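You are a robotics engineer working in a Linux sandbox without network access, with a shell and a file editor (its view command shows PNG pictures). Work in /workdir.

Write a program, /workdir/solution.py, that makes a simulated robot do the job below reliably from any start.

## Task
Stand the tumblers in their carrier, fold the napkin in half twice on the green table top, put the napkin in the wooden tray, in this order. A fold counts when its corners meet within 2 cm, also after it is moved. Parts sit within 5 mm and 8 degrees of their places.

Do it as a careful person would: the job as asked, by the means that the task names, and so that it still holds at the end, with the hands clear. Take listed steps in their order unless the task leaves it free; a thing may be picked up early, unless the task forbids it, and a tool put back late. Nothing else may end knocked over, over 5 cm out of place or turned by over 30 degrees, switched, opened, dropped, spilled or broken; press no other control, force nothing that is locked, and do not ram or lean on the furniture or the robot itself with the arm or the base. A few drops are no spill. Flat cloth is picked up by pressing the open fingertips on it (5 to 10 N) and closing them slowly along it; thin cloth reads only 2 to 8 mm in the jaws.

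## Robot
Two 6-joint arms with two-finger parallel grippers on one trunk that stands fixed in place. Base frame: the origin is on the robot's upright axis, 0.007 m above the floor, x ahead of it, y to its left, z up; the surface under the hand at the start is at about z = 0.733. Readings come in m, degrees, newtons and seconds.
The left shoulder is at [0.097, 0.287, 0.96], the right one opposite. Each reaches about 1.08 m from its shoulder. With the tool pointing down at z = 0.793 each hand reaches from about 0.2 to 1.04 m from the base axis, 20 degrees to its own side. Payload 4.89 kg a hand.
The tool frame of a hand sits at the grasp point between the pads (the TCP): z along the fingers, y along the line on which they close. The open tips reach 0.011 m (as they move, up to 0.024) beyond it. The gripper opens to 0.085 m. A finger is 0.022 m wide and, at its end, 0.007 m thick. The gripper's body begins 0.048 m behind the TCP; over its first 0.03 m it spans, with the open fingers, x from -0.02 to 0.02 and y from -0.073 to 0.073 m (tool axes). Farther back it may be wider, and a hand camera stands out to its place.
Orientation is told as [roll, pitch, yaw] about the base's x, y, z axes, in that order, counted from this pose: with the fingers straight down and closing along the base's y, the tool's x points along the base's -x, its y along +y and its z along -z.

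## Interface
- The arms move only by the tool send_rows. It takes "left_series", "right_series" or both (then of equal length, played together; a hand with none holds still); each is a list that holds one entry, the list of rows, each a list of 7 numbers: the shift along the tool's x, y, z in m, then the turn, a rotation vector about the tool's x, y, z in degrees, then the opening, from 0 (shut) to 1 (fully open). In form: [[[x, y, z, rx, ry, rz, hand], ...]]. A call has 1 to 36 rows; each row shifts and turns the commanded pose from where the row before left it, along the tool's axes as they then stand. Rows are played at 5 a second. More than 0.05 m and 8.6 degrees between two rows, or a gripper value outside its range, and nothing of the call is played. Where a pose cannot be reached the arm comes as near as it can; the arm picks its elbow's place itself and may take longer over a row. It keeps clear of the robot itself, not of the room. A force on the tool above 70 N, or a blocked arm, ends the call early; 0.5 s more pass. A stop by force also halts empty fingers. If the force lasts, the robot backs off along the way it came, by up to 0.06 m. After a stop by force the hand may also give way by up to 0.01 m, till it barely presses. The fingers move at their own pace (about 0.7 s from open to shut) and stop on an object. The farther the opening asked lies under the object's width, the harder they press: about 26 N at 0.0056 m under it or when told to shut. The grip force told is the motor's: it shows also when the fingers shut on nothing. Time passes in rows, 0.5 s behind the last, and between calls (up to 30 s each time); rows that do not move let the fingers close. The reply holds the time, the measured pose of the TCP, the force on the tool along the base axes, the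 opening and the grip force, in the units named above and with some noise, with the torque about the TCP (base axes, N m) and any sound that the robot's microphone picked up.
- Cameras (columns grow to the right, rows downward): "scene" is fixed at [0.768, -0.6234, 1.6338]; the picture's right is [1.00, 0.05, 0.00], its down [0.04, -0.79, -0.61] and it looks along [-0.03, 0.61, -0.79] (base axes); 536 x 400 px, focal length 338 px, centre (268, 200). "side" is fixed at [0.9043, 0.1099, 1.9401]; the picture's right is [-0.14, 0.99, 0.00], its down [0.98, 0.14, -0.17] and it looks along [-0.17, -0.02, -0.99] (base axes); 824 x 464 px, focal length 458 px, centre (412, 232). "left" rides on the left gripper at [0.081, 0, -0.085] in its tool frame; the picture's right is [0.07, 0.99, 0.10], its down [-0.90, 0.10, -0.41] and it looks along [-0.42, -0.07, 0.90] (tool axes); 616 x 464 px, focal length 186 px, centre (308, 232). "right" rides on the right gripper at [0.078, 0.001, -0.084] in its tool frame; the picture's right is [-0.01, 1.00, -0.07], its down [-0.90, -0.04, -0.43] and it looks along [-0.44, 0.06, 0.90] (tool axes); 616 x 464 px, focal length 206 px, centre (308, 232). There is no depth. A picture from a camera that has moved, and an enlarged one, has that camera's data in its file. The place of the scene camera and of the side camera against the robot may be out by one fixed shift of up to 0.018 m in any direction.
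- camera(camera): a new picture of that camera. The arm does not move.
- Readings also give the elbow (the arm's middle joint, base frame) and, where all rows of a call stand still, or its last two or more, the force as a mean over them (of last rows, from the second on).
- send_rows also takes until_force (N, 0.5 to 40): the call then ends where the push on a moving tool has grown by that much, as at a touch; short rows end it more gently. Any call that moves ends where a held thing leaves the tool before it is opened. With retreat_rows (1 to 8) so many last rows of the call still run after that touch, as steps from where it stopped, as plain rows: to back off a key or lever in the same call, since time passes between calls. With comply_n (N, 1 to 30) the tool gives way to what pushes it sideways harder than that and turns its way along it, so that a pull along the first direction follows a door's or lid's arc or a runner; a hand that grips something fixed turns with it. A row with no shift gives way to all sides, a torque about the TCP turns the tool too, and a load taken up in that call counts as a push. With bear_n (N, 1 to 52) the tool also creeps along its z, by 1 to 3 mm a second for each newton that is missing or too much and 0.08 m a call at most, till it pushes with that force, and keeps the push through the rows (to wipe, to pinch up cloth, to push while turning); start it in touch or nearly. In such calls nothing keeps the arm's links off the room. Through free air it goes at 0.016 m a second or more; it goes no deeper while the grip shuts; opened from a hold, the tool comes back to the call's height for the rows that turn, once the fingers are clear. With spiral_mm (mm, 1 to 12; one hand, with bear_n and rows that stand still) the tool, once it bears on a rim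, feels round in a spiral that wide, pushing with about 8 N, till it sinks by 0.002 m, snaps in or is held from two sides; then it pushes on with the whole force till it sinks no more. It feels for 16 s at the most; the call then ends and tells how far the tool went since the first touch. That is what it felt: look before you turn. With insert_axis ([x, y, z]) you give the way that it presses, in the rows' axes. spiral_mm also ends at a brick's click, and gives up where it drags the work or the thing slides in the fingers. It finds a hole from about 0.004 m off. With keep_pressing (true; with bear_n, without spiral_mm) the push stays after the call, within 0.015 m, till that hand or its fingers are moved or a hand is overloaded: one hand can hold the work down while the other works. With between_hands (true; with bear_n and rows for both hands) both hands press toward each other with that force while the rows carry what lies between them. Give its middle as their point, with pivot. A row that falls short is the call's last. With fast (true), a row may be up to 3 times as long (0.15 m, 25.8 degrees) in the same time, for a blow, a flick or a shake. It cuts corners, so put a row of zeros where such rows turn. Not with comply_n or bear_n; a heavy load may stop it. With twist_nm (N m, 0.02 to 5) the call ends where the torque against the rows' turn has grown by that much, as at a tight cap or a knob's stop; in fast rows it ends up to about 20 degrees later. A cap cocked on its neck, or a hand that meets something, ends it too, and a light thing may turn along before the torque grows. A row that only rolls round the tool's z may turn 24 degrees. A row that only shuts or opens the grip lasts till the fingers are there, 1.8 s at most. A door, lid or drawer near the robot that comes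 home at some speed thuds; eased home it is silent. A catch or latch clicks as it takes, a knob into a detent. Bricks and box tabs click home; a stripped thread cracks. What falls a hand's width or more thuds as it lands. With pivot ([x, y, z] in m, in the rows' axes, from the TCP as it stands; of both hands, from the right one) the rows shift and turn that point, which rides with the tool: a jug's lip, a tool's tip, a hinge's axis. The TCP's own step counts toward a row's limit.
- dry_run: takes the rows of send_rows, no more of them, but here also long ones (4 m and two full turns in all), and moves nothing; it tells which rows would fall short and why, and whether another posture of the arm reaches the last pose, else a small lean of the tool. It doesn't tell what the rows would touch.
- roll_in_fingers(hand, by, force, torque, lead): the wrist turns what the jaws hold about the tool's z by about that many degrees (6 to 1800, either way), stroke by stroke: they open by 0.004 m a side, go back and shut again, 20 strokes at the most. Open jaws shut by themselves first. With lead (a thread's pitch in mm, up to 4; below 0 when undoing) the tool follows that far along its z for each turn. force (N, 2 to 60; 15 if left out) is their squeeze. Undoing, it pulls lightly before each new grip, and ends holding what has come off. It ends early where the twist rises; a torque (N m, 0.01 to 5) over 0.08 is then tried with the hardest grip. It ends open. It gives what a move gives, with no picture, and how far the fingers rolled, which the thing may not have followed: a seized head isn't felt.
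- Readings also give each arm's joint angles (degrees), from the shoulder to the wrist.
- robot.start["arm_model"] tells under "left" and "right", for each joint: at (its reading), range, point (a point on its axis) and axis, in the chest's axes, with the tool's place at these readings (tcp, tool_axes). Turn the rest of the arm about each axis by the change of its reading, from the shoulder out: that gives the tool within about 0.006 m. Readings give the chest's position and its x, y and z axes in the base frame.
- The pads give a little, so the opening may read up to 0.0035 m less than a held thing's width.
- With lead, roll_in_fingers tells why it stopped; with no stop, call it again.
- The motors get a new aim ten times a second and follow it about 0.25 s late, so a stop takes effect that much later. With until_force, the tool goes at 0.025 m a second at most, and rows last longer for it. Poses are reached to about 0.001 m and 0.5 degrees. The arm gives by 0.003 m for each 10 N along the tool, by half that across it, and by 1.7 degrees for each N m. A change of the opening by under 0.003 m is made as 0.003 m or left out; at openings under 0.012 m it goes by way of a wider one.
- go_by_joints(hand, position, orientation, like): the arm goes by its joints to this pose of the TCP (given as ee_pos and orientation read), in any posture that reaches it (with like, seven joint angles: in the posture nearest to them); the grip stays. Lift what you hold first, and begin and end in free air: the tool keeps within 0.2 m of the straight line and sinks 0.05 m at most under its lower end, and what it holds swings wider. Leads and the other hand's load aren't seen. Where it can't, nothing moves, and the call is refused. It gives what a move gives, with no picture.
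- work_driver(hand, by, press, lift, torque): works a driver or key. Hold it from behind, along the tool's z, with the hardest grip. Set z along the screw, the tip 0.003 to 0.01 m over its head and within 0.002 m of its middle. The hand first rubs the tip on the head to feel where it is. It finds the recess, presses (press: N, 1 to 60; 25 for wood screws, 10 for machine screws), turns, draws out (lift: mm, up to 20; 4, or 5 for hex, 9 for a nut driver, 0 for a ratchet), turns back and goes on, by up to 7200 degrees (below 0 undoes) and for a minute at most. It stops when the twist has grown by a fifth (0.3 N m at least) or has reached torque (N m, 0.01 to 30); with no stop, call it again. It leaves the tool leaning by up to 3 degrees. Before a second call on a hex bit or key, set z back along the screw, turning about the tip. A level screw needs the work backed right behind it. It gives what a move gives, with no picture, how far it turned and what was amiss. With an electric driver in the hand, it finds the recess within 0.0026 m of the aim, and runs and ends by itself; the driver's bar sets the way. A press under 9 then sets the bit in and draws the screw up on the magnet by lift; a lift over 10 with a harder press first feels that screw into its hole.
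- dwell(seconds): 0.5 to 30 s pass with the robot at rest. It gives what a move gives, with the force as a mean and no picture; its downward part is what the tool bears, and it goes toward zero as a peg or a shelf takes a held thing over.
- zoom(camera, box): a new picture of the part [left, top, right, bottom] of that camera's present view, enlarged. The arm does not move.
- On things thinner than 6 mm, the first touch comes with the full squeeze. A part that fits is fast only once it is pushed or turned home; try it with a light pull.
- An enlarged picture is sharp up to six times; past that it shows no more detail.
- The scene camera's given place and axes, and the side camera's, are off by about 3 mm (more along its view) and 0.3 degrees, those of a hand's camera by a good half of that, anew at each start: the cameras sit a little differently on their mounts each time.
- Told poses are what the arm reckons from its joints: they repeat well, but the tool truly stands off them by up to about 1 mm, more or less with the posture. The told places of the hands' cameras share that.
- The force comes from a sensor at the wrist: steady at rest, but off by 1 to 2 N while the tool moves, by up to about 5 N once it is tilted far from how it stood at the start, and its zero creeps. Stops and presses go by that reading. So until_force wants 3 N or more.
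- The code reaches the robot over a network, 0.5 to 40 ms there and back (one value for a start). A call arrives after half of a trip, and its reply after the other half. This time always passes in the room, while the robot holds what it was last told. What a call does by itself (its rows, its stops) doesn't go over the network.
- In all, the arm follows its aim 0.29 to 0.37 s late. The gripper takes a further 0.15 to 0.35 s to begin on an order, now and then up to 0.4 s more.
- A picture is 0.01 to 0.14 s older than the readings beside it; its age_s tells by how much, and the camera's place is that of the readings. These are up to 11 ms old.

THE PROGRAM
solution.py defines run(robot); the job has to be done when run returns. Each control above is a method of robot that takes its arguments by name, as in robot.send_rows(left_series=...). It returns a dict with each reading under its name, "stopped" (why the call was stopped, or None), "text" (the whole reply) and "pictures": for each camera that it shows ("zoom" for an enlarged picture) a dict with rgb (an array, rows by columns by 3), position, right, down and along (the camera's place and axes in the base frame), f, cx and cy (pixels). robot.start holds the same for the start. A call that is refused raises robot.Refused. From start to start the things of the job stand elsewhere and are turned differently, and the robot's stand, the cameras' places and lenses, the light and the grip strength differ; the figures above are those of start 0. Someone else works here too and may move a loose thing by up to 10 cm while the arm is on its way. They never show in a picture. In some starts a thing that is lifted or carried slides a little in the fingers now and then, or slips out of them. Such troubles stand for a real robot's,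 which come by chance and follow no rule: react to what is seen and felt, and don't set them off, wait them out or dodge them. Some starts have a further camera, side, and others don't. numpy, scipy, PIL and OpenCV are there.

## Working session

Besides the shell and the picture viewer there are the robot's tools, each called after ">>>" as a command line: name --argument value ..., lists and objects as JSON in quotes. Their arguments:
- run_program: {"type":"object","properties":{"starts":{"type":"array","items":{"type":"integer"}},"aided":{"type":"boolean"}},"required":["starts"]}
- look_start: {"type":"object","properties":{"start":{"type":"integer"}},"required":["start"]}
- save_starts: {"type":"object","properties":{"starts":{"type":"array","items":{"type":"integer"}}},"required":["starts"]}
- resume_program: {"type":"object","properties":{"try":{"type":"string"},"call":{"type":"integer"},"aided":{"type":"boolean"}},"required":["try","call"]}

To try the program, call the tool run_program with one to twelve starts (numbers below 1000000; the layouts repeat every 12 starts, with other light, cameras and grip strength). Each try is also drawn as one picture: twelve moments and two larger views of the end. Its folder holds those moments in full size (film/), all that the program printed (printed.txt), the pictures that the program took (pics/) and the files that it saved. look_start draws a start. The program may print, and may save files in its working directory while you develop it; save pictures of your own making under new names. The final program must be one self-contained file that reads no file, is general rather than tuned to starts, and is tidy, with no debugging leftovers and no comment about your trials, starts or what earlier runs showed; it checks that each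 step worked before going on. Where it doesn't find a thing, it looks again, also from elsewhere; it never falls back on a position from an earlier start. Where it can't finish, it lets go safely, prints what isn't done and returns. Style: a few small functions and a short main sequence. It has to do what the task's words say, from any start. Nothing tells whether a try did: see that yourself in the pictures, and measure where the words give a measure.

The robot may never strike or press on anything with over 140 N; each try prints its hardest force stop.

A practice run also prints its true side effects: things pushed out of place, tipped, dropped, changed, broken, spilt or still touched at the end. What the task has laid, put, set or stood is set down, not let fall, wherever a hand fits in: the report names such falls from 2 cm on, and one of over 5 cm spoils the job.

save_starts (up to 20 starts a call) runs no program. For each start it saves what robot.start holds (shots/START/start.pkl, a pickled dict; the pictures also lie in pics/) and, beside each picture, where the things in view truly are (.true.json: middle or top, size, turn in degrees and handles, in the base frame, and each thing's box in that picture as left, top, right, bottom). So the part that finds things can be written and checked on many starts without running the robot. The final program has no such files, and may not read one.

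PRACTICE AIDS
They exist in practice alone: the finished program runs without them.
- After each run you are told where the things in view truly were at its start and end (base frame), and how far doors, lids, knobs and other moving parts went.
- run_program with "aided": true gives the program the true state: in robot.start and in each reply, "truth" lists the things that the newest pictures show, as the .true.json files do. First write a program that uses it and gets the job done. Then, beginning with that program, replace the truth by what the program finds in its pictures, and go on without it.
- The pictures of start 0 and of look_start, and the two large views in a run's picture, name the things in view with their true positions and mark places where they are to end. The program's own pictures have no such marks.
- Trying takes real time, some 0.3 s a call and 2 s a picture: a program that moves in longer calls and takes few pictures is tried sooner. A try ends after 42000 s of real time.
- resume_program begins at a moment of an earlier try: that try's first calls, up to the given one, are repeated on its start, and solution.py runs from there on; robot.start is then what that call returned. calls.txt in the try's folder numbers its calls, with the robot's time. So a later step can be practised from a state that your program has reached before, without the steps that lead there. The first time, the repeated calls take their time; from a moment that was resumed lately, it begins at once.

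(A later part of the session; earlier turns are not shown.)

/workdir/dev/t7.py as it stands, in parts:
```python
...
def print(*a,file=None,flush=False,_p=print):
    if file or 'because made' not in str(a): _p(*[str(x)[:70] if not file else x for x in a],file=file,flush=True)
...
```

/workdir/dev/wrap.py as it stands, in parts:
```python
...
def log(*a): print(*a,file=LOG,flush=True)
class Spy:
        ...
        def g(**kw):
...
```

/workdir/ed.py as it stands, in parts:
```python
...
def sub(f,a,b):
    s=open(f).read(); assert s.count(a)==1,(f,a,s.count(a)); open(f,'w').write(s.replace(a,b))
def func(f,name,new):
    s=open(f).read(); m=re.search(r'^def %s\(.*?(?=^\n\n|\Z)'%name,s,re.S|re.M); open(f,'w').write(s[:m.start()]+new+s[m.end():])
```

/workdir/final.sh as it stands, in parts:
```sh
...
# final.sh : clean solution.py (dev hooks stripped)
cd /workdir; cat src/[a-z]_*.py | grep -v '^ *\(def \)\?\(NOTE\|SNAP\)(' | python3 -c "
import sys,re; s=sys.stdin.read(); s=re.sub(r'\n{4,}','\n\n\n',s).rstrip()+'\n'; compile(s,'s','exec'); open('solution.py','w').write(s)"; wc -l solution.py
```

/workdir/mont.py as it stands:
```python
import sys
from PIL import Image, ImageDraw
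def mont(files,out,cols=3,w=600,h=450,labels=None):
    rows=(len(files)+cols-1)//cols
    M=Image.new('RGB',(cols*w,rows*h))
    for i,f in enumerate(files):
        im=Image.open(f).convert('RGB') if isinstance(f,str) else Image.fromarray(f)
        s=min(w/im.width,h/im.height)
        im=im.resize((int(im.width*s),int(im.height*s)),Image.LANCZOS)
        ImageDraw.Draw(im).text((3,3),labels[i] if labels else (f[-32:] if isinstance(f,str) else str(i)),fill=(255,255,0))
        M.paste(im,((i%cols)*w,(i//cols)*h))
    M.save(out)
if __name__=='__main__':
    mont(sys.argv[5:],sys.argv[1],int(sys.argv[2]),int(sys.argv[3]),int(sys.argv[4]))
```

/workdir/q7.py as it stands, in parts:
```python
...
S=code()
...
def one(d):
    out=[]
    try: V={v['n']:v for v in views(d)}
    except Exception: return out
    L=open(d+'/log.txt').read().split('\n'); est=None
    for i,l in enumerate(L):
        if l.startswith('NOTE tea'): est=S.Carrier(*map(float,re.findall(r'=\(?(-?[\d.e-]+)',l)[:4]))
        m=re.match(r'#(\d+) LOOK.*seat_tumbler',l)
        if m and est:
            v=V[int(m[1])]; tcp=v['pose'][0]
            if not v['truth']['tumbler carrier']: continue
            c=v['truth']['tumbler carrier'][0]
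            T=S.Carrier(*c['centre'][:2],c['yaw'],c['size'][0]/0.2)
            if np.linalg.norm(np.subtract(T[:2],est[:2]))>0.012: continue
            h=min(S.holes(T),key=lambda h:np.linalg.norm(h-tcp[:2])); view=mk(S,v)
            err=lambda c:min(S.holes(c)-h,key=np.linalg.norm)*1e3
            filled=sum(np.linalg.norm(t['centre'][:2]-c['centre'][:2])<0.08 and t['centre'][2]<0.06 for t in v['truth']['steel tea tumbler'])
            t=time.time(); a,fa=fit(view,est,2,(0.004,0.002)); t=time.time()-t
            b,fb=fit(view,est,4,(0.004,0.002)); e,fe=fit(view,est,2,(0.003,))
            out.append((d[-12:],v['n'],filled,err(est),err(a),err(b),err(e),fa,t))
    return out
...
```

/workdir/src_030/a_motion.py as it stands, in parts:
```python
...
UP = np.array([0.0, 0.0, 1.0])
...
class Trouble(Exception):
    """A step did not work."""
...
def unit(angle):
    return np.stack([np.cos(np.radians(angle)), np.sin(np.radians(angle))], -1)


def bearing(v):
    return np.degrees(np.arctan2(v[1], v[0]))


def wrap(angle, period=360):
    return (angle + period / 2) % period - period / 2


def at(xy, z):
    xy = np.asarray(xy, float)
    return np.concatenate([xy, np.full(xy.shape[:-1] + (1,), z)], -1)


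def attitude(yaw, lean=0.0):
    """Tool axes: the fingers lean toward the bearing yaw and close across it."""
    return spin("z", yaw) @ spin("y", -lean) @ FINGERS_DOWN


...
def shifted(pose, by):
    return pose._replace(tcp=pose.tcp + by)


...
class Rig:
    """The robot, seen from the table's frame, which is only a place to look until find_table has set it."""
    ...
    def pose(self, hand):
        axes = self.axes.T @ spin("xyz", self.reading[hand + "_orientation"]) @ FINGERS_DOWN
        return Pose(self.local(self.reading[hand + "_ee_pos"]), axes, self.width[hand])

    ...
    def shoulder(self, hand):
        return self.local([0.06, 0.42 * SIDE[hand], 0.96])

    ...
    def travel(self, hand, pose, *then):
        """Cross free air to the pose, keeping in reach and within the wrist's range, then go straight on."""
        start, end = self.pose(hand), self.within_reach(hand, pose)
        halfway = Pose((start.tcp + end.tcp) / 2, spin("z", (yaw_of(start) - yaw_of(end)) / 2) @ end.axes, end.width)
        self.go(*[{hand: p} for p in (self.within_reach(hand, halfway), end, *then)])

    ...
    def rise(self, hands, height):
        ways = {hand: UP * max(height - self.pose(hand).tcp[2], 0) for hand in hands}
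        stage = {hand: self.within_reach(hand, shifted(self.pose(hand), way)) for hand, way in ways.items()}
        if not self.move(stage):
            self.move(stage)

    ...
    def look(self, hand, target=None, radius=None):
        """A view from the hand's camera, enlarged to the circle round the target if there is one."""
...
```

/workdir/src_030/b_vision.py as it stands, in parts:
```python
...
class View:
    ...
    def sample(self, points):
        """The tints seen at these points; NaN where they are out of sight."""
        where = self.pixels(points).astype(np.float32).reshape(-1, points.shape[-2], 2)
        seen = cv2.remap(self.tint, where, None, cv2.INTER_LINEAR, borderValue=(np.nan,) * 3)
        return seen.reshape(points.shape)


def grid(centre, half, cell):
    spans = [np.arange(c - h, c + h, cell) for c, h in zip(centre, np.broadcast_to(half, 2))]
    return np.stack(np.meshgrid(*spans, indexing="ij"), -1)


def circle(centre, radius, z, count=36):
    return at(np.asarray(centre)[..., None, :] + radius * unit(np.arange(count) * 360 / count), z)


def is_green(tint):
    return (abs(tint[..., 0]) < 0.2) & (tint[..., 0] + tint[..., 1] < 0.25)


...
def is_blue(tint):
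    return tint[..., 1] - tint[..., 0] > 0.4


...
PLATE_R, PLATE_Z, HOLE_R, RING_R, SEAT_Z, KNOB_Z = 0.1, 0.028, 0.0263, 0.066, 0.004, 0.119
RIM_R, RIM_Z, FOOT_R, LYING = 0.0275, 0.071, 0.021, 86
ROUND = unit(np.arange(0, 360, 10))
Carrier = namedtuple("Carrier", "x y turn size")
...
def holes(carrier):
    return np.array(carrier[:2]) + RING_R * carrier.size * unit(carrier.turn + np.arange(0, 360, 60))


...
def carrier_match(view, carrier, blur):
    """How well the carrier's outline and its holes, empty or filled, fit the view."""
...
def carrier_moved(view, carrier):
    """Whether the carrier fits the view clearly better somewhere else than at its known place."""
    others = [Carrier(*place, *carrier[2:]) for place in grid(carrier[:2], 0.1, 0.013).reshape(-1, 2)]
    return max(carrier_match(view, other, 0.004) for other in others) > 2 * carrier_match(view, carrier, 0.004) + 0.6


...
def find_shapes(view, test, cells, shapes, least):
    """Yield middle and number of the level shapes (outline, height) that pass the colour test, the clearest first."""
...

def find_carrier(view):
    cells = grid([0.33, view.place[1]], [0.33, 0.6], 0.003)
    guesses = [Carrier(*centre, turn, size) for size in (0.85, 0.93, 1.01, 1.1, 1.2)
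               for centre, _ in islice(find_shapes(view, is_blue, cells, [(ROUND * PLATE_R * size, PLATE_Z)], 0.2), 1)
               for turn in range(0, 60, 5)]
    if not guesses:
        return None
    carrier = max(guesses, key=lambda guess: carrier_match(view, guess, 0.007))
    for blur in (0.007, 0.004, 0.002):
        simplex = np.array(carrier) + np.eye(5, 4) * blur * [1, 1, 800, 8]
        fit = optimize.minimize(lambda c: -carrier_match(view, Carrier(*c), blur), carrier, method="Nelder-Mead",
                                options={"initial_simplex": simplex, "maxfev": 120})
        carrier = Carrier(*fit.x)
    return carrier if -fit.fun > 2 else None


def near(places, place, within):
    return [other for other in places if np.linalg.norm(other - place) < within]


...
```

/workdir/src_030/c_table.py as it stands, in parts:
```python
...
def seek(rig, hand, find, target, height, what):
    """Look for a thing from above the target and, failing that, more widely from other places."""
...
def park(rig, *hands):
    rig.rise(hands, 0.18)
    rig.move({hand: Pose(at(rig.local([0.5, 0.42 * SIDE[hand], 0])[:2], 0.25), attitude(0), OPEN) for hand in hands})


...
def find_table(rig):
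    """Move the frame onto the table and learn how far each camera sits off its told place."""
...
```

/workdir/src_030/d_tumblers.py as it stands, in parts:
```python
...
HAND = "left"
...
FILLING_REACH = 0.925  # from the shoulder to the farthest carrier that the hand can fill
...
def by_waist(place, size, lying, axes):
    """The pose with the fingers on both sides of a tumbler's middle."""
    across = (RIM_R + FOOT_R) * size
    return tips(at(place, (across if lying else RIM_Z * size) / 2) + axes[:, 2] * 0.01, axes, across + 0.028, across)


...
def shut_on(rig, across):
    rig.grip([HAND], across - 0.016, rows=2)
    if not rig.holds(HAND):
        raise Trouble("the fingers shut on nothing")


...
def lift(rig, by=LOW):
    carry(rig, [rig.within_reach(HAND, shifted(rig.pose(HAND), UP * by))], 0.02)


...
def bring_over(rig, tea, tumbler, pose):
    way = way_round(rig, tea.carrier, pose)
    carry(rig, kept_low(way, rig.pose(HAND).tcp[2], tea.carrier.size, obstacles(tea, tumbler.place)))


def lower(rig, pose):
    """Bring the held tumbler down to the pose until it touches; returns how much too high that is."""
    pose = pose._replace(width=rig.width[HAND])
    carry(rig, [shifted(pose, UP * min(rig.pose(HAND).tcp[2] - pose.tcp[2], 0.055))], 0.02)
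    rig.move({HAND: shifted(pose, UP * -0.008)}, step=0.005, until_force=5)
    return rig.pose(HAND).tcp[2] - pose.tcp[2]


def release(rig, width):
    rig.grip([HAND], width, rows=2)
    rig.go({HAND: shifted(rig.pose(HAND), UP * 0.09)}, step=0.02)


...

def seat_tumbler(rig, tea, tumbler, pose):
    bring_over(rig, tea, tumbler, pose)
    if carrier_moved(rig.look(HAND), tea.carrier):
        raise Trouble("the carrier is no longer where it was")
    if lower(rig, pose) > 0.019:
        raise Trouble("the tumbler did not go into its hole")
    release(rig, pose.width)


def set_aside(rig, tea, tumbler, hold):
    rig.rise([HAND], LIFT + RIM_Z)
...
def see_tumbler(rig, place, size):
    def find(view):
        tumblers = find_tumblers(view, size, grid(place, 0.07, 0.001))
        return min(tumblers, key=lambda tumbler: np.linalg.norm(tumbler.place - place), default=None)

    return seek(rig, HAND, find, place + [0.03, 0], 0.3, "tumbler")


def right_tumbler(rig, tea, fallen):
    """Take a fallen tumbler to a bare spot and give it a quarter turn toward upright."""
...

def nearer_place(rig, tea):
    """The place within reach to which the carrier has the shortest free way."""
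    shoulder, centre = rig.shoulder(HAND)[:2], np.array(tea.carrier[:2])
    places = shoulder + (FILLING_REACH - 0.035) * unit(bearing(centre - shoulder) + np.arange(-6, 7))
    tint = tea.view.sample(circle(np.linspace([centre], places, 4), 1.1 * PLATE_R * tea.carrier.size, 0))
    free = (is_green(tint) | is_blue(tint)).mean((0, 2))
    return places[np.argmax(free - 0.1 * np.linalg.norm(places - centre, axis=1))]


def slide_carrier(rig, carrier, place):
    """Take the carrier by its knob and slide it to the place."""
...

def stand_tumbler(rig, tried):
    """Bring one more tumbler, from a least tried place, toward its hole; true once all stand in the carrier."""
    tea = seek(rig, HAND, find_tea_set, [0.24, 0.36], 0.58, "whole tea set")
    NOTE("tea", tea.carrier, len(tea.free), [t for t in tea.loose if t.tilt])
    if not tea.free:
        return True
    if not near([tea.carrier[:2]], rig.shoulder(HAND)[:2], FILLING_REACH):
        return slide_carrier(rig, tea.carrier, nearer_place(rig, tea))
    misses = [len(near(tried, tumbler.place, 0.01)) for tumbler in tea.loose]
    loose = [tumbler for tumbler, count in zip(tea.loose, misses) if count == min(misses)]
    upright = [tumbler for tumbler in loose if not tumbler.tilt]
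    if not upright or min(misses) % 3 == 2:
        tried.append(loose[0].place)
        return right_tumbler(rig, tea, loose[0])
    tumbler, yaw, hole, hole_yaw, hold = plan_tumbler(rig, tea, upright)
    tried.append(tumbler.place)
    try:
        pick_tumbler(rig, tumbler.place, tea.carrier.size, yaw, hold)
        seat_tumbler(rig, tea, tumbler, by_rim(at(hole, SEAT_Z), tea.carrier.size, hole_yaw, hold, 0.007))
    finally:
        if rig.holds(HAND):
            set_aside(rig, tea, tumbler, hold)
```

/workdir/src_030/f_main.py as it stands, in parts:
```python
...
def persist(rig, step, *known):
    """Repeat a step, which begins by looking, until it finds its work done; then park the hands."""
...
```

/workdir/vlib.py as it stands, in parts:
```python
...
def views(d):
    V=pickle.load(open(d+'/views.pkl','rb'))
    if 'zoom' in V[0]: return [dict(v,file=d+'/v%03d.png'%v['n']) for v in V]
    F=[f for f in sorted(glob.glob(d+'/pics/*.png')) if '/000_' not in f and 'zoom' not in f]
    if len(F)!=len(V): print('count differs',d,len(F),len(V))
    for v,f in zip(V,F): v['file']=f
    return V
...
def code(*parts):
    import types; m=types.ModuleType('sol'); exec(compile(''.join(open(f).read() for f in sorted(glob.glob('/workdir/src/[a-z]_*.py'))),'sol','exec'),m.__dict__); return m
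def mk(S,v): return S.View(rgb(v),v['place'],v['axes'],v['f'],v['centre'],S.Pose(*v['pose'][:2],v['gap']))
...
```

```bash
cd /workdir && cat ed.py && cat > /tmp/e1.py <<'E'
import sys; sys.path.insert(0,'/workdir')
from ed import *
B,D='src/b_vision.py','src/d_tumblers.py'
func(B,'find_carrier','''def fitted(view, carrier, count):
    """The carrier, with so many of its first figures made to fit the view."""
    for blur in (0.007, 0.004, 0.002):
        simplex = carrier[:count] + np.eye(count + 1, count) * blur * [1, 1, 800, 8][:count]
        fit = optimize.minimize(lambda c: -carrier_match(view, Carrier(*c, *carrier[count:]), blur), carrier[:count],
                                method="Nelder-Mead", options={"initial_simplex": simplex, "maxfev": 120})
        carrier = Carrier(*fit.x, *carrier[count:])
    return carrier


def find_carrier(view):
    cells = grid([0.33, view.place[1]], [0.33, 0.6], 0.003)
    guesses = [Carrier(*centre, turn, size) for size in (0.85, 0.93, 1.01, 1.1, 1.2)
               for centre, _ in islice(find_shapes(view, is_blue, cells, [(ROUND * PLATE_R * size, PLATE_Z)], 0.2), 1)
               for turn in range(0, 60, 5)]
    if not guesses:
        return None
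    carrier = fitted(view, max(guesses, key=lambda guess: carrier_match(view, guess, 0.007)), 4)
    return carrier if carrier_match(view, carrier, 0.002) > 2 else None
''')
func(D,'seat_tumbler','''def seat_tumbler(rig, tea, tumbler, pose):
    bring_over(rig, tea, tumbler, pose)
    view = rig.look(HAND)
    if carrier_moved(view, tea.carrier):
        raise Trouble("the carrier is no longer where it was")
    correction = np.subtract(fitted(view, tea.carrier, 2)[:2], tea.carrier[:2])
    if lower(rig, shifted(pose, at(correction, 0))) > 0.019:
        raise Trouble("the tumbler did not go into its hole")
    release(rig, pose.width)
''')
func(D,'nearer_place','''def free_place(tea, point, distance):
    """The place at this distance from the point to which the carrier has the shortest free way."""
    centre = np.array(tea.carrier[:2])
    places = point + distance * unit(bearing(centre - point) + np.arange(-6, 7))
    tint = tea.view.sample(circle(np.linspace([centre], places, 4), 1.1 * PLATE_R * tea.carrier.size, 0))
    free = (is_green(tint) | is_blue(tint)).mean((0, 2))
    return places[np.argmax(free - 0.1 * np.linalg.norm(places - centre, axis=1))]
''')
sub(D,'''def stand_tumbler(rig, tried):''','''def recover(rig, tea, fallen, misses):
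    """Right a fallen tumbler or, where that has failed close beside the carrier, make room for the hand."""
    plate = PLATE_R * tea.carrier.size
    if misses and 0 < np.linalg.norm(fallen.place - tea.carrier[:2]) - plate < 0.055:
        slide_carrier(rig, tea.carrier, free_place(tea, fallen.place, plate + 0.065))
    else:
        right_tumbler(rig, tea, fallen)


def stand_tumbler(rig, tried):''')
sub(D,'''    if not near([tea.carrier[:2]], rig.shoulder(HAND)[:2], FILLING_REACH):
        return slide_carrier(rig, tea.carrier, nearer_place(rig, tea))
''','')
sub(D,'''        return right_tumbler(rig, tea, loose[0])
''','''        return recover(rig, tea, loose[0], min(misses))
    if not near([tea.carrier[:2]], rig.shoulder(HAND)[:2], FILLING_REACH):
        return slide_carrier(rig, tea.carrier, free_place(tea, rig.shoulder(HAND)[:2], FILLING_REACH - 0.035))
''')
E
python3 /tmp/e1.py; diff -r src_030 src; sed -i 's/e,fe=fit(view,est,2,(0.003,))/e=S.fitted(view,est,2)/' q7.py; OMP_NUM_THREADS=1 python3 q7.py 027 028 029 032
```

```text
import re
def sub(f,a,b):
    s=open(f).read(); assert s.count(a)==1,(f,a,s.count(a)); open(f,'w').write(s.replace(a,b))
def func(f,name,new):
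    s=open(f).read(); m=re.search(r'^def %s\(.*?(?=^\n\n|\Z)'%name,s,re.S|re.M); open(f,'w').write(s[:m.start()]+new+s[m.end():])
diff -r src_030/b_vision.py src/b_vision.py
180a181,190
> def fitted(view, carrier, count):
>     """The carrier, with so many of its first figures made to fit the view."""
>     for blur in (0.007, 0.004, 0.002):
>         simplex = carrier[:count] + np.eye(count + 1, count) * blur * [1, 1, 800, 8][:count]
>         fit = optimize.minimize(lambda c: -carrier_match(view, Carrier(*c, *carrier[count:]), blur), carrier[:count],
>                                 method="Nelder-Mead", options={"initial_simplex": simplex, "maxfev": 120})
>         carrier = Carrier(*fit.x, *carrier[count:])
>     return carrier
> 
> 
188,194c198,199
<     carrier = max(guesses, key=lambda guess: carrier_match(view, guess, 0.007))
<     for blur in (0.007, 0.004, 0.002):
<         simplex = np.array(carrier) + np.eye(5, 4) * blur * [1, 1, 800, 8]
<         fit = optimize.minimize(lambda c: -carrier_match(view, Carrier(*c), blur), carrier, method="Nelder-Mead",
<                                 options={"initial_simplex": simplex, "maxfev": 120})
<         carrier = Carrier(*fit.x)
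<     return carrier if -fit.fun > 2 else None
---
>     carrier = fitted(view, max(guesses, key=lambda guess: carrier_match(view, guess, 0.007)), 4)
>     return carrier if carrier_match(view, carrier, 0.002) > 2 else None
diff -r src_030/d_tumblers.py src/d_tumblers.py
140c140,141
<     if carrier_moved(rig.look(HAND), tea.carrier):
---
>     view = rig.look(HAND)
>     if carrier_moved(view, tea.carrier):
142c143,144
<     if lower(rig, pose) > 0.019:
---
>     correction = np.subtract(fitted(view, tea.carrier, 2)[:2], tea.carrier[:2])
>     if lower(rig, shifted(pose, at(correction, 0))) > 0.019:
206,209c208,211
< def nearer_place(rig, tea):
<     """The place within reach to which the carrier has the shortest free way."""
<     shoulder, centre = rig.shoulder(HAND)[:2], np.array(tea.carrier[:2])
<     places = shoulder + (FILLING_REACH - 0.035) * unit(bearing(centre - shoulder) + np.arange(-6, 7))
---
> def free_place(tea, point, distance):
>     """The place at this distance from the point to which the carrier has the shortest free way."""
>     centre = np.array(tea.carrier[:2])
>     places = point + distance * unit(bearing(centre - point) + np.arange(-6, 7))
225a228,236
> def recover(rig, tea, fallen, misses):
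>     """Right a fallen tumbler or, where that has failed close beside the carrier, make room for the hand."""
>     plate = PLATE_R * tea.carrier.size
>     if misses and 0 < np.linalg.norm(fallen.place - tea.carrier[:2]) - plate < 0.055:
>         slide_carrier(rig, tea.carrier, free_place(tea, fallen.place, plate + 0.065))
>     else:
>         right_tumbler(rig, tea, fallen)
> 
> 
232,233d242
<     if not near([tea.carrier[:2]], rig.shoulder(HAND)[:2], FILLING_REACH):
<         return slide_carrier(rig, tea.carrier, nearer_place(rig, tea))
239c248,250
<         return right_tumbler(rig, tea, loose[0])
---
>         return recover(rig, tea, loose[0], min(misses))
>     if not near([tea.carrier[:2]], rig.shoulder(HAND)[:2], FILLING_REACH):
>         return slide_carrier(rig, tea.carrier, free_place(tea, rig.shoulder(HAND)[:2], FILLING_REACH - 0.035))
165 time 0.10068852106730143
survey [2.3 4.4 5.2 6.8] [np.float64(2.1), np.float64(2.6), np.float64(2.4), np.float64(2.5), np.float64(2.7), np.float64(2.6)]
xy [1.3 2.4 2.9 3.7] [np.float64(1.5), np.float64(1.5), np.float64(1.1), np.float64(1.3), np.float64(1.6), np.float64(1.3)]
all [1.3 2.4 3.2 6.5] [np.float64(1.3), np.float64(1.5), np.float64(1.2), np.float64(1.4), np.float64(1.8), np.float64(1.2)]
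xy3 [1.3 2.5 2.9 5.1] [np.float64(1.4), np.float64(1.6), np.float64(1.2), np.float64(1.2), np.float64(1.7), np.float64(1.3)]
mean [1.6 2.8 3.6 4.1] [np.float64(1.5), np.float64(1.6), np.float64(1.5), np.float64(1.8), np.float64(2.0), np.float64(1.8)]
meanall [1.6 3.  3.6 4.3] [np.float64(1.4), np.float64(1.6), np.float64(1.6), np.float64(1.8), np.float64(2.1), np.float64(1.7)]
```

```bash
cd /workdir && cat > q8.py <<'E'
from q7 import *
def one(d):
    out=[]; g=np.random.default_rng(len(d)+int(d[-3:]))
    try: V=views(d)
    except Exception: return out
    for v in V:
        if 'seat_tumbler' not in v['who'][-1:] or not v['truth']['tumbler carrier']: continue
        c=v['truth']['tumbler carrier'][0]; tcp=v['pose'][0]
        T=S.Carrier(*c['centre'][:2],c['yaw'],c['size'][0]/0.2); est=S.Carrier(*(np.array(T)+g.normal(size=4)*[.0025,.0025,.6,.006]))
        h=min(S.holes(T),key=lambda h:np.linalg.norm(h-tcp[:2])); view=mk(S,v)
        err=lambda c:np.linalg.norm(S.holes(c)-h,axis=1).min()*1e3
        a,fa=fit(view,est,2,(0.004,0.002)); b=S.fitted(view,est,2)
        out.append((d[-12:],v['n'],err(est),err(a),err(b),fa))
    return out
if __name__=='__main__':
    D=[d for r in sys.argv[1:] for d in sorted(glob.glob('runs/%s*'%r))]
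    R=sum(Pool(6).map(one,D),[]); print(len(R),len(D))
    for i in (2,3,4): print(np.percentile([r[i] for r in R],[50,90,97,99,100]).round(1))
    for r in sorted(R,key=lambda r:-max(r[3:5]))[:8]: print(*r[:2],np.round(r[2:],1))
E
OMP_NUM_THREADS=1 python3 q8.py 013 015 017 018 019 020 024 027 028 029 032
```

```text
383 74
[3.1 5.7 6.5 8.1 8.6]
[1.5 2.6 3.  3.7 5.6]
[1.5 2.6 3.1 3.5 5.6]
024_start223 59 [4.8 5.6 5.6 2.8]
032_start282 56 [1.  4.2 4.5 1. ]
028_start209 83 [1.8 3.7 3.7 4.2]
019_start189 29 [2.4 3.7 3.7 6.9]
028_start213 166 [2.8 3.7 3.4 3.2]
029_start210 98 [3.6 3.2 3.4 3.2]
020_start203 74 [4.5 3.2 3.3 3.6]
024_start198 44 [5.5 3.  3.2 0.8]
```

```bash
cd /workdir && python3 -c "
from mont import mont
F=['runs/024_start223/v059.png','runs/032_start282/v056.png','runs/024_start198/v044.png']
mont(F,'v/a.png',3,420,316,F)"
```

```text
(no output)
```

View /workdir/v/a.png

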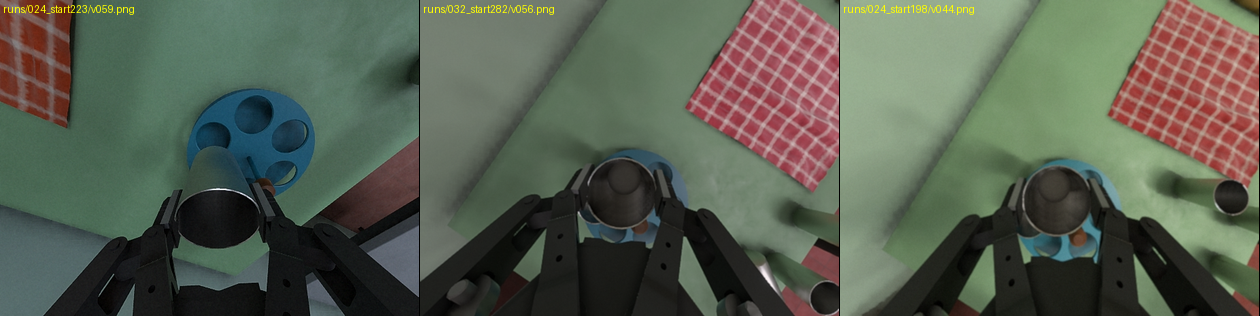

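```bash
cd /workdir && cat > /tmp/e2.py <<'E'
import sys; sys.path.insert(0,'/workdir')
from ed import *
B,D='src/b_vision.py','src/d_tumblers.py'
sub(B,'''"""The carrier, with so many of its first figures made to fit the view."""''','''"""The carrier, with so many of its first figures made to fit the view; None where too little of it shows."""''')
sub(B,'''        carrier = Carrier(*fit.x, *carrier[count:])
    return carrier
''','''        carrier = Carrier(*fit.x, *carrier[count:])
    return carrier if -fit.fun > 2 else None
''')
sub(B,'''    if not guesses:
        return None
    carrier = fitted(view, max(guesses, key=lambda guess: carrier_match(view, guess, 0.007)), 4)
    return carrier if carrier_match(view, carrier, 0.002) > 2 else None
''','''    return fitted(view, max(guesses, key=lambda guess: carrier_match(view, guess, 0.007)), 4) if guesses else None
''')
sub(D,'''    correction = np.subtract(fitted(view, tea.carrier, 2)[:2], tea.carrier[:2])
    if lower(rig, shifted(pose, at(correction, 0))) > 0.019:''','''    closer = fitted(view, tea.carrier, 2) or tea.carrier
    if lower(rig, shifted(pose, [closer.x - tea.carrier.x, closer.y - tea.carrier.y, 0])) > 0.019:''')
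E
python3 /tmp/e2.py
cat > dev/t8.py <<'E'

# ---- experiment: seat five, lay the sixth down, slide the carrier against its flank, then finish
def _run(robot):
    global see_tumbler
    g=np.random.default_rng(int(robot.start['pictures']['left']['f']*1000))
    rig=Rig(robot); find_table(rig); park(rig,'right'); tried=[]
    def five(rig):
        tea=seek(rig, HAND, find_tea_set, [0.24, 0.36], 0.58, "tea set")
        return len(tea.free)==1 and not tea.loose[0].tilt or stand_tumbler(rig,tried)
    persist(rig,five)
    tea=seek(rig, HAND, find_tea_set, [0.24, 0.36], 0.58, "tea set")
    real=see_tumbler; see_tumbler=lambda *a:real(*a)._replace(tilt=180)
    right_tumbler(rig,tea,tea.loose[0]); see_tumbler=real
    tea=seek(rig, HAND, find_tea_set, [0.24, 0.36], 0.58, "tea set")
    k=tea.carrier.size; t=see_tumbler(rig,tea.loose[0].place,k); c=np.array(tea.carrier[:2])
    b=g.uniform(95,175); spot=c+unit(b)*(PLATE_R*k+0.075); yaw=wrap(b+90+g.uniform(-15,15),180)
    pose=by_waist(t.place,k,True,attitude(wrap(t.mouth,180)))
    rig.travel(HAND,shifted(pose,UP*.15),pose); shut_on(rig,2*FOOT_R*k); lift(rig)
    pose=by_waist(spot,k,True,attitude(yaw)); bring_over(rig,tea,tea.loose[0],pose); lower(rig,pose); release(rig,pose.width)
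    rig.rise([HAND],0.25); slide_carrier(rig,tea.carrier,c+unit(b)*0.046)
    log('SET UP',b,yaw); print('set up',round(b),round(yaw))
    persist(rig,stand_tumbler,[])
E
./build.sh dev/t8.py
```

```text
(no output)
```

>>> run_program --starts '[269,271,276,281,282,273]' --aided true

```text
start 269: the program ran to its end; ended at 362 s after 234 calls; force stops 0; side effects: none; picture: runs/033_start269/film.png
truly, at the start (base frame, m): tumbler carrier middle [0.938, 0.168, 0.794], turned -67.0 degrees; steel tea tumbler middle [0.669, 0.13, 0.772], turned 163.0 degrees; steel tea tumbler middle [0.694, 0.471, 0.772], turned 13.0 degrees; steel tea tumbler middle [0.697, 0.291, 0.772], turned -92.0 degrees; steel tea tumbler middle [0.91, 0.381, 0.772], turned -127.0 degrees; steel tea tumbler middle [0.766, 0.174, 0.772], turned -95.0 degrees; steel tea tumbler middle [0.814, 0.369, 0.772], turned -83.0 degrees; napkin middle [0.791, -0.124, 0.741], its own corners [[0.645, 0.073, 0.739], [0.604, -0.278, 0.739], [0.959, -0.312, 0.746], [0.845, 0.016, 0.742]], 86% lying open; green table top top [0.92, -0.137, 0.738], turned -97.0 degrees; tea tray top [0.837, -0.527, 0.743], turned -74.0 degrees
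truly, at the end (base frame, m): tumbler carrier middle [0.901, 0.195, 0.794], turned -67.0 degrees; steel tea tumbler middle [0.926, 0.139, 0.776], turned -148.0 degrees; steel tea tumbler middle [0.839, 0.202, 0.776], turned 5.0 degrees; steel tea tumbler middle [0.865, 0.145, 0.776], turned -80.0 degrees; steel tea tumbler middle [0.964, 0.187, 0.776], turned -150.0 degrees; steel tea tumbler middle [0.876, 0.253, 0.776], turned -114.0 degrees; steel tea tumbler middle [0.939, 0.245, 0.776], turned -142.0 degrees; napkin middle [0.791, -0.124, 0.741], its own corners [[0.645, 0.073, 0.739], [0.604, -0.278, 0.739], [0.959, -0.312, 0.746], [0.845, 0.016, 0.742]], 86% lying open; green table top top [0.92, -0.137, 0.738], turned -97.0 degrees; tea tray top [0.837, -0.527, 0.743], turned -74.0 degrees; wooden tray middle [0.837, -0.527, 0.749], turned -74.0 degrees
Looking again, because stopped in row 1 (left hand): the force on the tool changed by as much as was asked; the commanded pose now lies on the row's line, as far along as the tool got.
Looking again, because the tumbler did not go into its hole.
set up 157 62

start 271: the program ran to its end; ended at 348 s after 231 calls; force stops 0; side effects: none; picture: runs/033_start271/film.png
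truly, at the start (base frame, m): tumbler carrier middle [0.942, 0.331, 0.792], turned 148.0 degrees; steel tea tumbler middle [0.672, 0.128, 0.768], turned -131.0 degrees; steel tea tumbler middle [0.719, 0.492, 0.768], turned 36.0 degrees; steel tea tumbler middle [0.669, 0.22, 0.768], turned -150.0 degrees; steel tea tumbler middle [0.791, 0.148, 0.768], turned -135.0 degrees; steel tea tumbler middle [0.737, 0.361, 0.768], turned 99.0 degrees; steel tea tumbler middle [0.926, 0.158, 0.768], turned 81.0 degrees; napkin middle [0.855, -0.132, 0.732], its own corners [[0.686, 0.052, 0.732], [0.668, -0.299, 0.732], [1.025, -0.317, 0.732], [1.042, 0.036, 0.732]], 99% lying open; green table top top [0.953, -0.121, 0.731], turned -93.0 degrees; tea tray top [0.878, -0.514, 0.736], turned -53.0 degrees; wooden tray middle [0.878, -0.514, 0.743], turned -53.0 degrees
truly, at the end (base frame, m): tumbler carrier middle [0.908, 0.362, 0.792], turned 148.0 degrees; steel tea tumbler middle [0.852, 0.4, 0.772], turned -138.0 degrees; steel tea tumbler middle [0.912, 0.43, 0.772], turned -1.0 degrees; steel tea tumbler middle [0.849, 0.331, 0.772], turned -132.0 degrees; steel tea tumbler middle [0.907, 0.295, 0.772], turned -98.0 degrees; steel tea tumbler middle [0.969, 0.393, 0.772], turned 88.0 degrees; steel tea tumbler middle [0.966, 0.326, 0.772], turned 111.0 degrees; napkin middle [0.855, -0.132, 0.732], its own corners [[0.686, 0.052, 0.732], [0.668, -0.299, 0.732], [1.025, -0.317, 0.732], [1.042, 0.036, 0.732]], 99% lying open; green table top top [0.953, -0.121, 0.731], turned -93.0 degrees; tea tray top [0.878, -0.514, 0.736], turned -53.0 degrees
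set up 143 57
Looking again, because stopped in row 8 (left hand): the held thing left the tool; the commanded pose is now the measured one.

start 276: the program ran to its end; ended at 210 s after 144 calls; force stops 0; side effects: the hand isn't clear of tea tumbler1; picture: runs/033_start276/film.png
truly, at the start (base frame, m): tumbler carrier middle [0.947, 0.45, 0.79], turned -45.0 degrees; steel tea tumbler middle [0.661, 0.309, 0.767], turned -81.0 degrees; steel tea tumbler middle [0.639, 0.391, 0.767], turned -85.0 degrees; steel tea tumbler middle [0.693, 0.63, 0.767], turned -56.0 degrees; steel tea tumbler middle [0.759, 0.311, 0.767], turned -90.0 degrees; steel tea tumbler middle [0.645, 0.513, 0.767], turned -174.0 degrees; steel tea tumbler middle [0.777, 0.533, 0.767], turned -83.0 degrees; napkin middle [0.823, 0.071, 0.734], its own corners [[0.645, 0.248, 0.733], [0.644, -0.105, 0.733], [1.001, -0.106, 0.733], [1.002, 0.247, 0.733]], 100% lying open; green table top top [0.938, 0.091, 0.733], turned -90.0 degrees; tea tray top [0.808, -0.298, 0.738], turned -103.0 degrees; wooden tray middle [0.808, -0.298, 0.744], turned -103.0 degrees
truly, at the end (base frame, m): tumbler carrier middle [0.947, 0.45, 0.79], turned -45.0 degrees; steel tea tumbler middle [0.932, 0.388, 0.771], turned -43.0 degrees; steel tea tumbler middle [0.703, 0.591, 0.757], turned -70.0 degrees; steel tea tumbler middle [0.963, 0.512, 0.771], turned -101.0 degrees; steel tea tumbler middle [0.992, 0.406, 0.771], turned -72.0 degrees; steel tea tumbler middle [0.902, 0.496, 0.771], turned -173.0 degrees; steel tea tumbler middle [1.009, 0.466, 0.771], turned -98.0 degrees; napkin middle [0.823, 0.071, 0.734], its own corners [[0.645, 0.248, 0.733], [0.644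, -0.105, 0.733], [1.001, -0.106, 0.733], [1.002, 0.247, 0.733]], 100% lying open; green table top top [0.938, 0.091, 0.733], turned -90.0 degrees; tea tray top [0.808, -0.298, 0.738], turned -103.0 degrees; wooden tray middle [0.808, -0.298, 0.744], turned -103.0 degrees
ERR Trouble('stopped in row 8 (left hand): the held thing left the tool; the commanded pose is now the measured one')

start 281: the program ran to its end; ended at 454 s after 301 calls; force stops 0; side effects: none; picture: runs/033_start281/film.png
truly, at the start (base frame, m): tumbler carrier middle [0.938, 0.169, 0.794], turned -67.0 degrees; steel tea tumbler middle [0.669, 0.13, 0.772], turned 163.0 degrees; steel tea tumbler middle [0.693, 0.472, 0.772], turned 13.0 degrees; steel tea tumbler middle [0.697, 0.291, 0.772], turned -92.0 degrees; steel tea tumbler middle [0.91, 0.381, 0.772], turned -127.0 degrees; steel tea tumbler middle [0.766, 0.174, 0.772], turned -95.0 degrees; steel tea tumbler middle [0.814, 0.369, 0.772], turned -83.0 degrees; napkin middle [0.791, -0.124, 0.741], its own corners [[0.645, 0.073, 0.739], [0.604, -0.278, 0.739], [0.959, -0.311, 0.746], [0.845, 0.016, 0.742]], 86% lying open; green table top top [0.921, -0.137, 0.738], turned -97.0 degrees; tea tray top [0.837, -0.527, 0.743], turned -74.0 degrees
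truly, at the end (base frame, m): tumbler carrier middle [0.938, 0.29, 0.794], turned -68.0 degrees; steel tea tumbler middle [0.962, 0.234, 0.776], turned -155.0 degrees; steel tea tumbler middle [0.877, 0.299, 0.776], turned 96.0 degrees; steel tea tumbler middle [0.901, 0.241, 0.776], turned -118.0 degrees; steel tea tumbler middle [0.976, 0.339, 0.776], turned -174.0 degrees; steel tea tumbler middle [1.001, 0.282, 0.776], turned -106.0 degrees; steel tea tumbler middle [0.915, 0.348, 0.776], turned -96.0 degrees; napkin middle [0.791, -0.124, 0.741], its own corners [[0.645, 0.073, 0.739], [0.604, -0.278, 0.739], [0.959, -0.311, 0.746], [0.845, 0.016, 0.742]], 86% lying open; green table top top [0.921, -0.137, 0.738], turned -97.0 degrees; tea tray top [0.837, -0.527, 0.743], turned -74.0 degrees; wooden tray middle [0.837, -0.527, 0.749], turned -74.0 degrees
Looking again, because stopped in row 10 (left hand): the held thing left the tool; the commanded pose is now the measured one.
Looking again, because the tumbler slipped from the fingers.
Looking again, because the tumbler slipped from the fingers.
set up 113 19
Looking again, because the fingers shut on nothing.

start 282: the program ran to its end; ended at 403 s after 263 calls; force stops 0; side effects: none; picture: runs/033_start282/film.png
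truly, at the start (base frame, m): tumbler carrier middle [0.96, 0.389, 0.8], turned -152.0 degrees; steel tea tumbler middle [0.759, 0.203, 0.775], turned -69.0 degrees; steel tea tumbler middle [0.623, 0.185, 0.775], turned -136.0 degrees; steel tea tumbler middle [0.599, 0.406, 0.775], turned 142.0 degrees; steel tea tumbler middle [0.609, 0.304, 0.775], turned -80.0 degrees; steel tea tumbler middle [0.741, 0.301, 0.775], turned -28.0 degrees; steel tea tumbler middle [0.707, 0.477, 0.775], turned -39.0 degrees; napkin middle [0.836, -0.034, 0.737], its own corners [[0.642, 0.124, 0.737], [0.674, -0.226, 0.737], [1.03, -0.194, 0.737], [0.997, 0.157, 0.737]], 99% lying open; green table top top [0.935, -0.022, 0.736], turned -87.0 degrees; tea tray top [0.842, -0.39, 0.741], turned -90.0 degrees
truly, at the end (base frame, m): tumbler carrier middle [0.953, 0.389, 0.8], turned -155.0 degrees; steel tea tumbler middle [0.702, 0.448, 0.764], turned 36.0 degrees; steel tea tumbler middle [0.946, 0.319, 0.779], turned -105.0 degrees; steel tea tumbler middle [0.896, 0.431, 0.779], turned 143.0 degrees; steel tea tumbler middle [1.01, 0.349, 0.779], turned 43.0 degrees; steel tea tumbler middle [0.96, 0.459, 0.779], turned -38.0 degrees; steel tea tumbler middle [1.019, 0.42, 0.779], turned -53.0 degrees; napkin middle [0.836, -0.034, 0.737], its own corners [[0.642, 0.124, 0.737], [0.674, -0.226, 0.737], [1.03, -0.194, 0.737], [0.997, 0.157, 0.737]], 99% lying open; green table top top [0.935, -0.022, 0.736], turned -87.0 degrees; tea tray top [0.842, -0.39, 0.741], turned -90.0 degrees; wooden tray middle [0.842, -0.39, 0.747], turned -90.0 degrees
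Looking again, because the tumbler did not go into its hole.
Looking again, because the tumbler did not go into its hole.
Looking again, because the tumbler did not go into its hole.
Looking again, because the tumbler did not go into its hole.
Looking again, because stopped in row 7 (left hand): the held thing left the tool; the commanded pose is now the measured one.
ERR Trouble('stopped in row 6 (left hand): the held thing left the tool; the commanded pose is now the measured one')

start 273: the program ran to its end; ended at 206 s after 143 calls; force stops 0; side effects: none; picture: runs/033_start273/film.png
truly, at the start (base frame, m): tumbler carrier middle [0.967, 0.445, 0.803], turned -25.0 degrees; steel tea tumbler middle [0.643, 0.311, 0.781], turned 165.0 degrees; steel tea tumbler middle [0.606, 0.411, 0.781], turned 111.0 degrees; steel tea tumbler middle [0.602, 0.532, 0.781], turned -131.0 degrees; steel tea tumbler middle [0.785, 0.324, 0.781], turned -82.0 degrees; steel tea tumbler middle [0.666, 0.569, 0.781], turned -8.0 degrees; steel tea tumbler middle [0.778, 0.464, 0.781], turned -12.0 degrees; napkin middle [0.815, 0.099, 0.749], its own corners [[0.639, 0.258, 0.747], [0.666, -0.094, 0.747], [0.797, -0.003, 0.747], [0.995, 0.277, 0.76]], 82% lying open; green table top top [0.95, 0.106, 0.746], turned -86.0 degrees; tea tray top [0.809, -0.239, 0.751], turned -85.0 degrees; wooden tray middle [0.809, -0.239, 0.757], turned -85.0 degrees
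truly, at the end (base frame, m): tumbler carrier middle [0.965, 0.447, 0.803], turned -25.0 degrees; steel tea tumbler middle [0.969, 0.385, 0.784], turned -160.0 degrees; steel tea tumbler middle [0.912, 0.412, 0.784], turned 111.0 degrees; steel tea tumbler middle [0.676, 0.632, 0.77], turned -90.0 degrees; steel tea tumbler middle [1.016, 0.481, 0.784], turned -101.0 degrees; steel tea tumbler middle [0.96, 0.508, 0.784], turned -39.0 degrees; steel tea tumbler middle [1.021, 0.419, 0.784], turned -6.0 degrees; napkin middle [0.815, 0.099, 0.749], its own corners [[0.639, 0.258, 0.747], [0.666, -0.094, 0.747], [0.797, -0.003, 0.747], [0.995, 0.277, 0.76]], 82% lying open; green table top top [0.95, 0.106, 0.746], turned -86.0 degrees; tea tray top [0.809, -0.239, 0.751], turned -85.0 degrees; wooden tray middle [0.809, -0.239, 0.757], turned -85.0 degrees
ERR Trouble('the tea set is not to be seen')
```

```bash
cd /workdir && cat > q9.py <<'E'
from vlib import *
import re,sys
S=code()
def P(l): return np.array(re.search(r' l \[([^\]]*)\]',l)[1].split(),float)
for d in sorted(glob.glob('runs/%s*'%sys.argv[1])):
    V={v['n']:v for v in views(d)}; L=open(d+'/log.txt').read().split('\n'); out=[]
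    for i,l in enumerate(L):
        m=re.match(r'#(\d+) LOOK.*seat_tumbler',l)
        if m:
            v=V[int(m[1])]; tcp,ax=v['pose'][:2]; c=v['truth']['tumbler carrier'][0]
            t=min(v['truth']['steel tea tumbler'],key=lambda t:np.linalg.norm(t['centre']-tcp))
            k=c['size'][0]/0.2; H=S.holes(S.Carrier(*c['centre'][:2],c['yaw'],k)); h=min(H,key=lambda h:np.linalg.norm(h-t['centre'][:2]))
            bad='set_aside' in ' '.join(L[i:i+5]); e=(t['centre']+P(L[i+1])-tcp)[:2]-h
            out.append('%.1f'%(np.linalg.norm(e)*1e3)+('(BAD #%s tilt %s z%.0f)'%(m[1],t.get('tilt',0),1e3*(t['centre']+P(L[i+2])-tcp)[2]) if bad else ''))
    print(d[-3:],*out)
E
python3 q9.py 032; python3 q9.py 033; grep "NOTE tea\|SET UP\|TROUBLE\|slide_carrier" runs/033_start281/log.txt | tail -22 | cut -c1-190; ls runs/033_start273/v1[34]*
```

```text
269 0.6 1.9 4.6(BAD #59 tilt 0 z58) 3.6 1.3 1.6 4.2
271 2.7 4.1 3.6 3.2 1.9 4.1
276 4.2 5.7 3.5 2.9 3.2
281 1.5 3.7(BAD #44 tilt 1 z59) 3.5 0.7 3.3 2.5 3.1
282 2.1 6.6(BAD #56 tilt 1 z70) 5.1 3.0 3.3 3.0 4.6(BAD #159 tilt 1 z68) 4.1
269 1.4 1.2 4.9(BAD #80 tilt 1 z59) 4.7 1.1 0.4 1.6
271 2.5 2.9 1.1 1.8 1.1 3.4
273 4.0 1.0 3.7 1.7 2.9
276 1.0 1.2 2.2 0.9 1.8
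281 2.6 0.8 2.3 0.3 0.8 1.2
282 4.0 7.5(BAD #50 tilt 0 z68) 6.3(BAD #75 tilt 0 z69) 7.9(BAD #100 tilt 0 z73) 7.6(BAD #125 tilt 0 z69) 7.5 2.8 1.3 1.9
#229 t338.3 r1.2 slide_carrier/release/grip  l [0.3241 0.2535 0.1019] F[-0.2, -0.4, 0.0] w0.0508  
#230 t339.9 r1.2 _run/slide_carrier/release  l [0.3238 0.2536 0.1921] F[-0.1, -0.4, 0.0] w0.0508  
SET UP 112.97011166951721 19.189133685684055
NOTE tea Carrier(x=(0.3244274027477596), y=(0.2551334187433726), turn=(-0.29475455503141934), size=(0.9490867171773731)) 1 [Tumbler(place=([0.272 , 0.3651]), tilt=86, mouth=190)]
NOTE TROUBLE the fingers shut on nothing
NOTE tea Carrier(x=(0.3244351950599314), y=(0.25522282890718684), turn=(-0.7255634154052685), size=(0.9506742541711957)) 1 [Tumbler(place=([0.27  , 0.3652]), tilt=86, mouth=200)]
#246 t361.2 r2.0 recover/slide_carrier/travel  l [0.3258 0.2548 0.1481] F[-0.5, -0.6, 0.7] w0.0500  
#247 t363.7 r1.6 stand_tumbler/recover/slide_carrier {'until_force': 6} l [0.3243 0.256  0.103 ] F[-0.3, 0.0, 0.6] w0.0500  
#248 t365.4 r1.8 slide_carrier/shut_on/grip  l [0.3242 0.2558 0.103 ] F[-0.9, -1.5, 0.7] w0.0204  
#249 t367.6 r3.1 stand_tumbler/recover/slide_carrier {'until_force': 15} l [0.3548 0.2307 0.1026] F[-1.3, 0.8, 0.2] w0.0204  
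#250 t369.1 r1.2 slide_carrier/release/grip  l [0.3551 0.2299 0.1028] F[-0.4, -0.4, -0.3] w0.0508  
#251 t370.8 r1.0 recover/slide_carrier/release  l [0.3552 0.2298 0.1922] F[-0.1, -0.2, -0.2] w0.0508  
NOTE tea Carrier(x=(0.3557649782135396), y=(0.2318804241888485), turn=(-1.0791957388717366), size=(0.9456821476485374)) 1 [Tumbler(place=([0.268 , 0.3679]), tilt=86, mouth=200)]
NOTE tea Carrier(x=(0.3556968045777806), y=(0.23192856079028418), turn=(-0.48335686625094887), size=(0.9457981178778563)) 1 []
#276 t412.4 r2.4 stand_tumbler/slide_carrier/travel  l [0.3543 0.2311 0.1481] F[-0.2, -0.2, 0.7] w0.0504  
#277 t414.9 r1.8 persist/stand_tumbler/slide_carrier {'until_force': 6} l [0.3552 0.2325 0.1019] F[0.1, -0.4, 0.7] w0.0504  
#278 t416.6 r2.4 slide_carrier/shut_on/grip  l [0.3556 0.2319 0.1024] F[0.2, -2.6, 2.2] w0.0204  
#279 t421.3 r8.4 persist/stand_tumbler/slide_carrier {'until_force': 15} l [0.3281 0.3296 0.1022] F[-0.2, -2.9, 2.1] w0.0204  
#280 t422.9 r1.6 slide_carrier/release/grip  l [0.328  0.33   0.1019] F[-0.1, -0.8, 0.3] w0.0508  
#281 t424.6 r1.2 stand_tumbler/slide_carrier/release  l [0.3283 0.33   0.1914] F[-0.3, -0.2, 0.2] w0.0508  
NOTE tea Carrier(x=(0.3283820687698037), y=(0.33142084292555096), turn=(-0.5403771487110434), size=(0.9451525944995396)) 1 []
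NOTE tea Carrier(x=(0.32766515997728096), y=(0.3314100209947882), turn=(-0.7849795283187776), size=(0.9509434567158519)) 0 []
runs/033_start273/v136.png
runs/033_start273/v137.png
runs/033_start273/v139.png
runs/033_start273/v140.png
runs/033_start273/v142.png
runs/033_start273/v143.png
```

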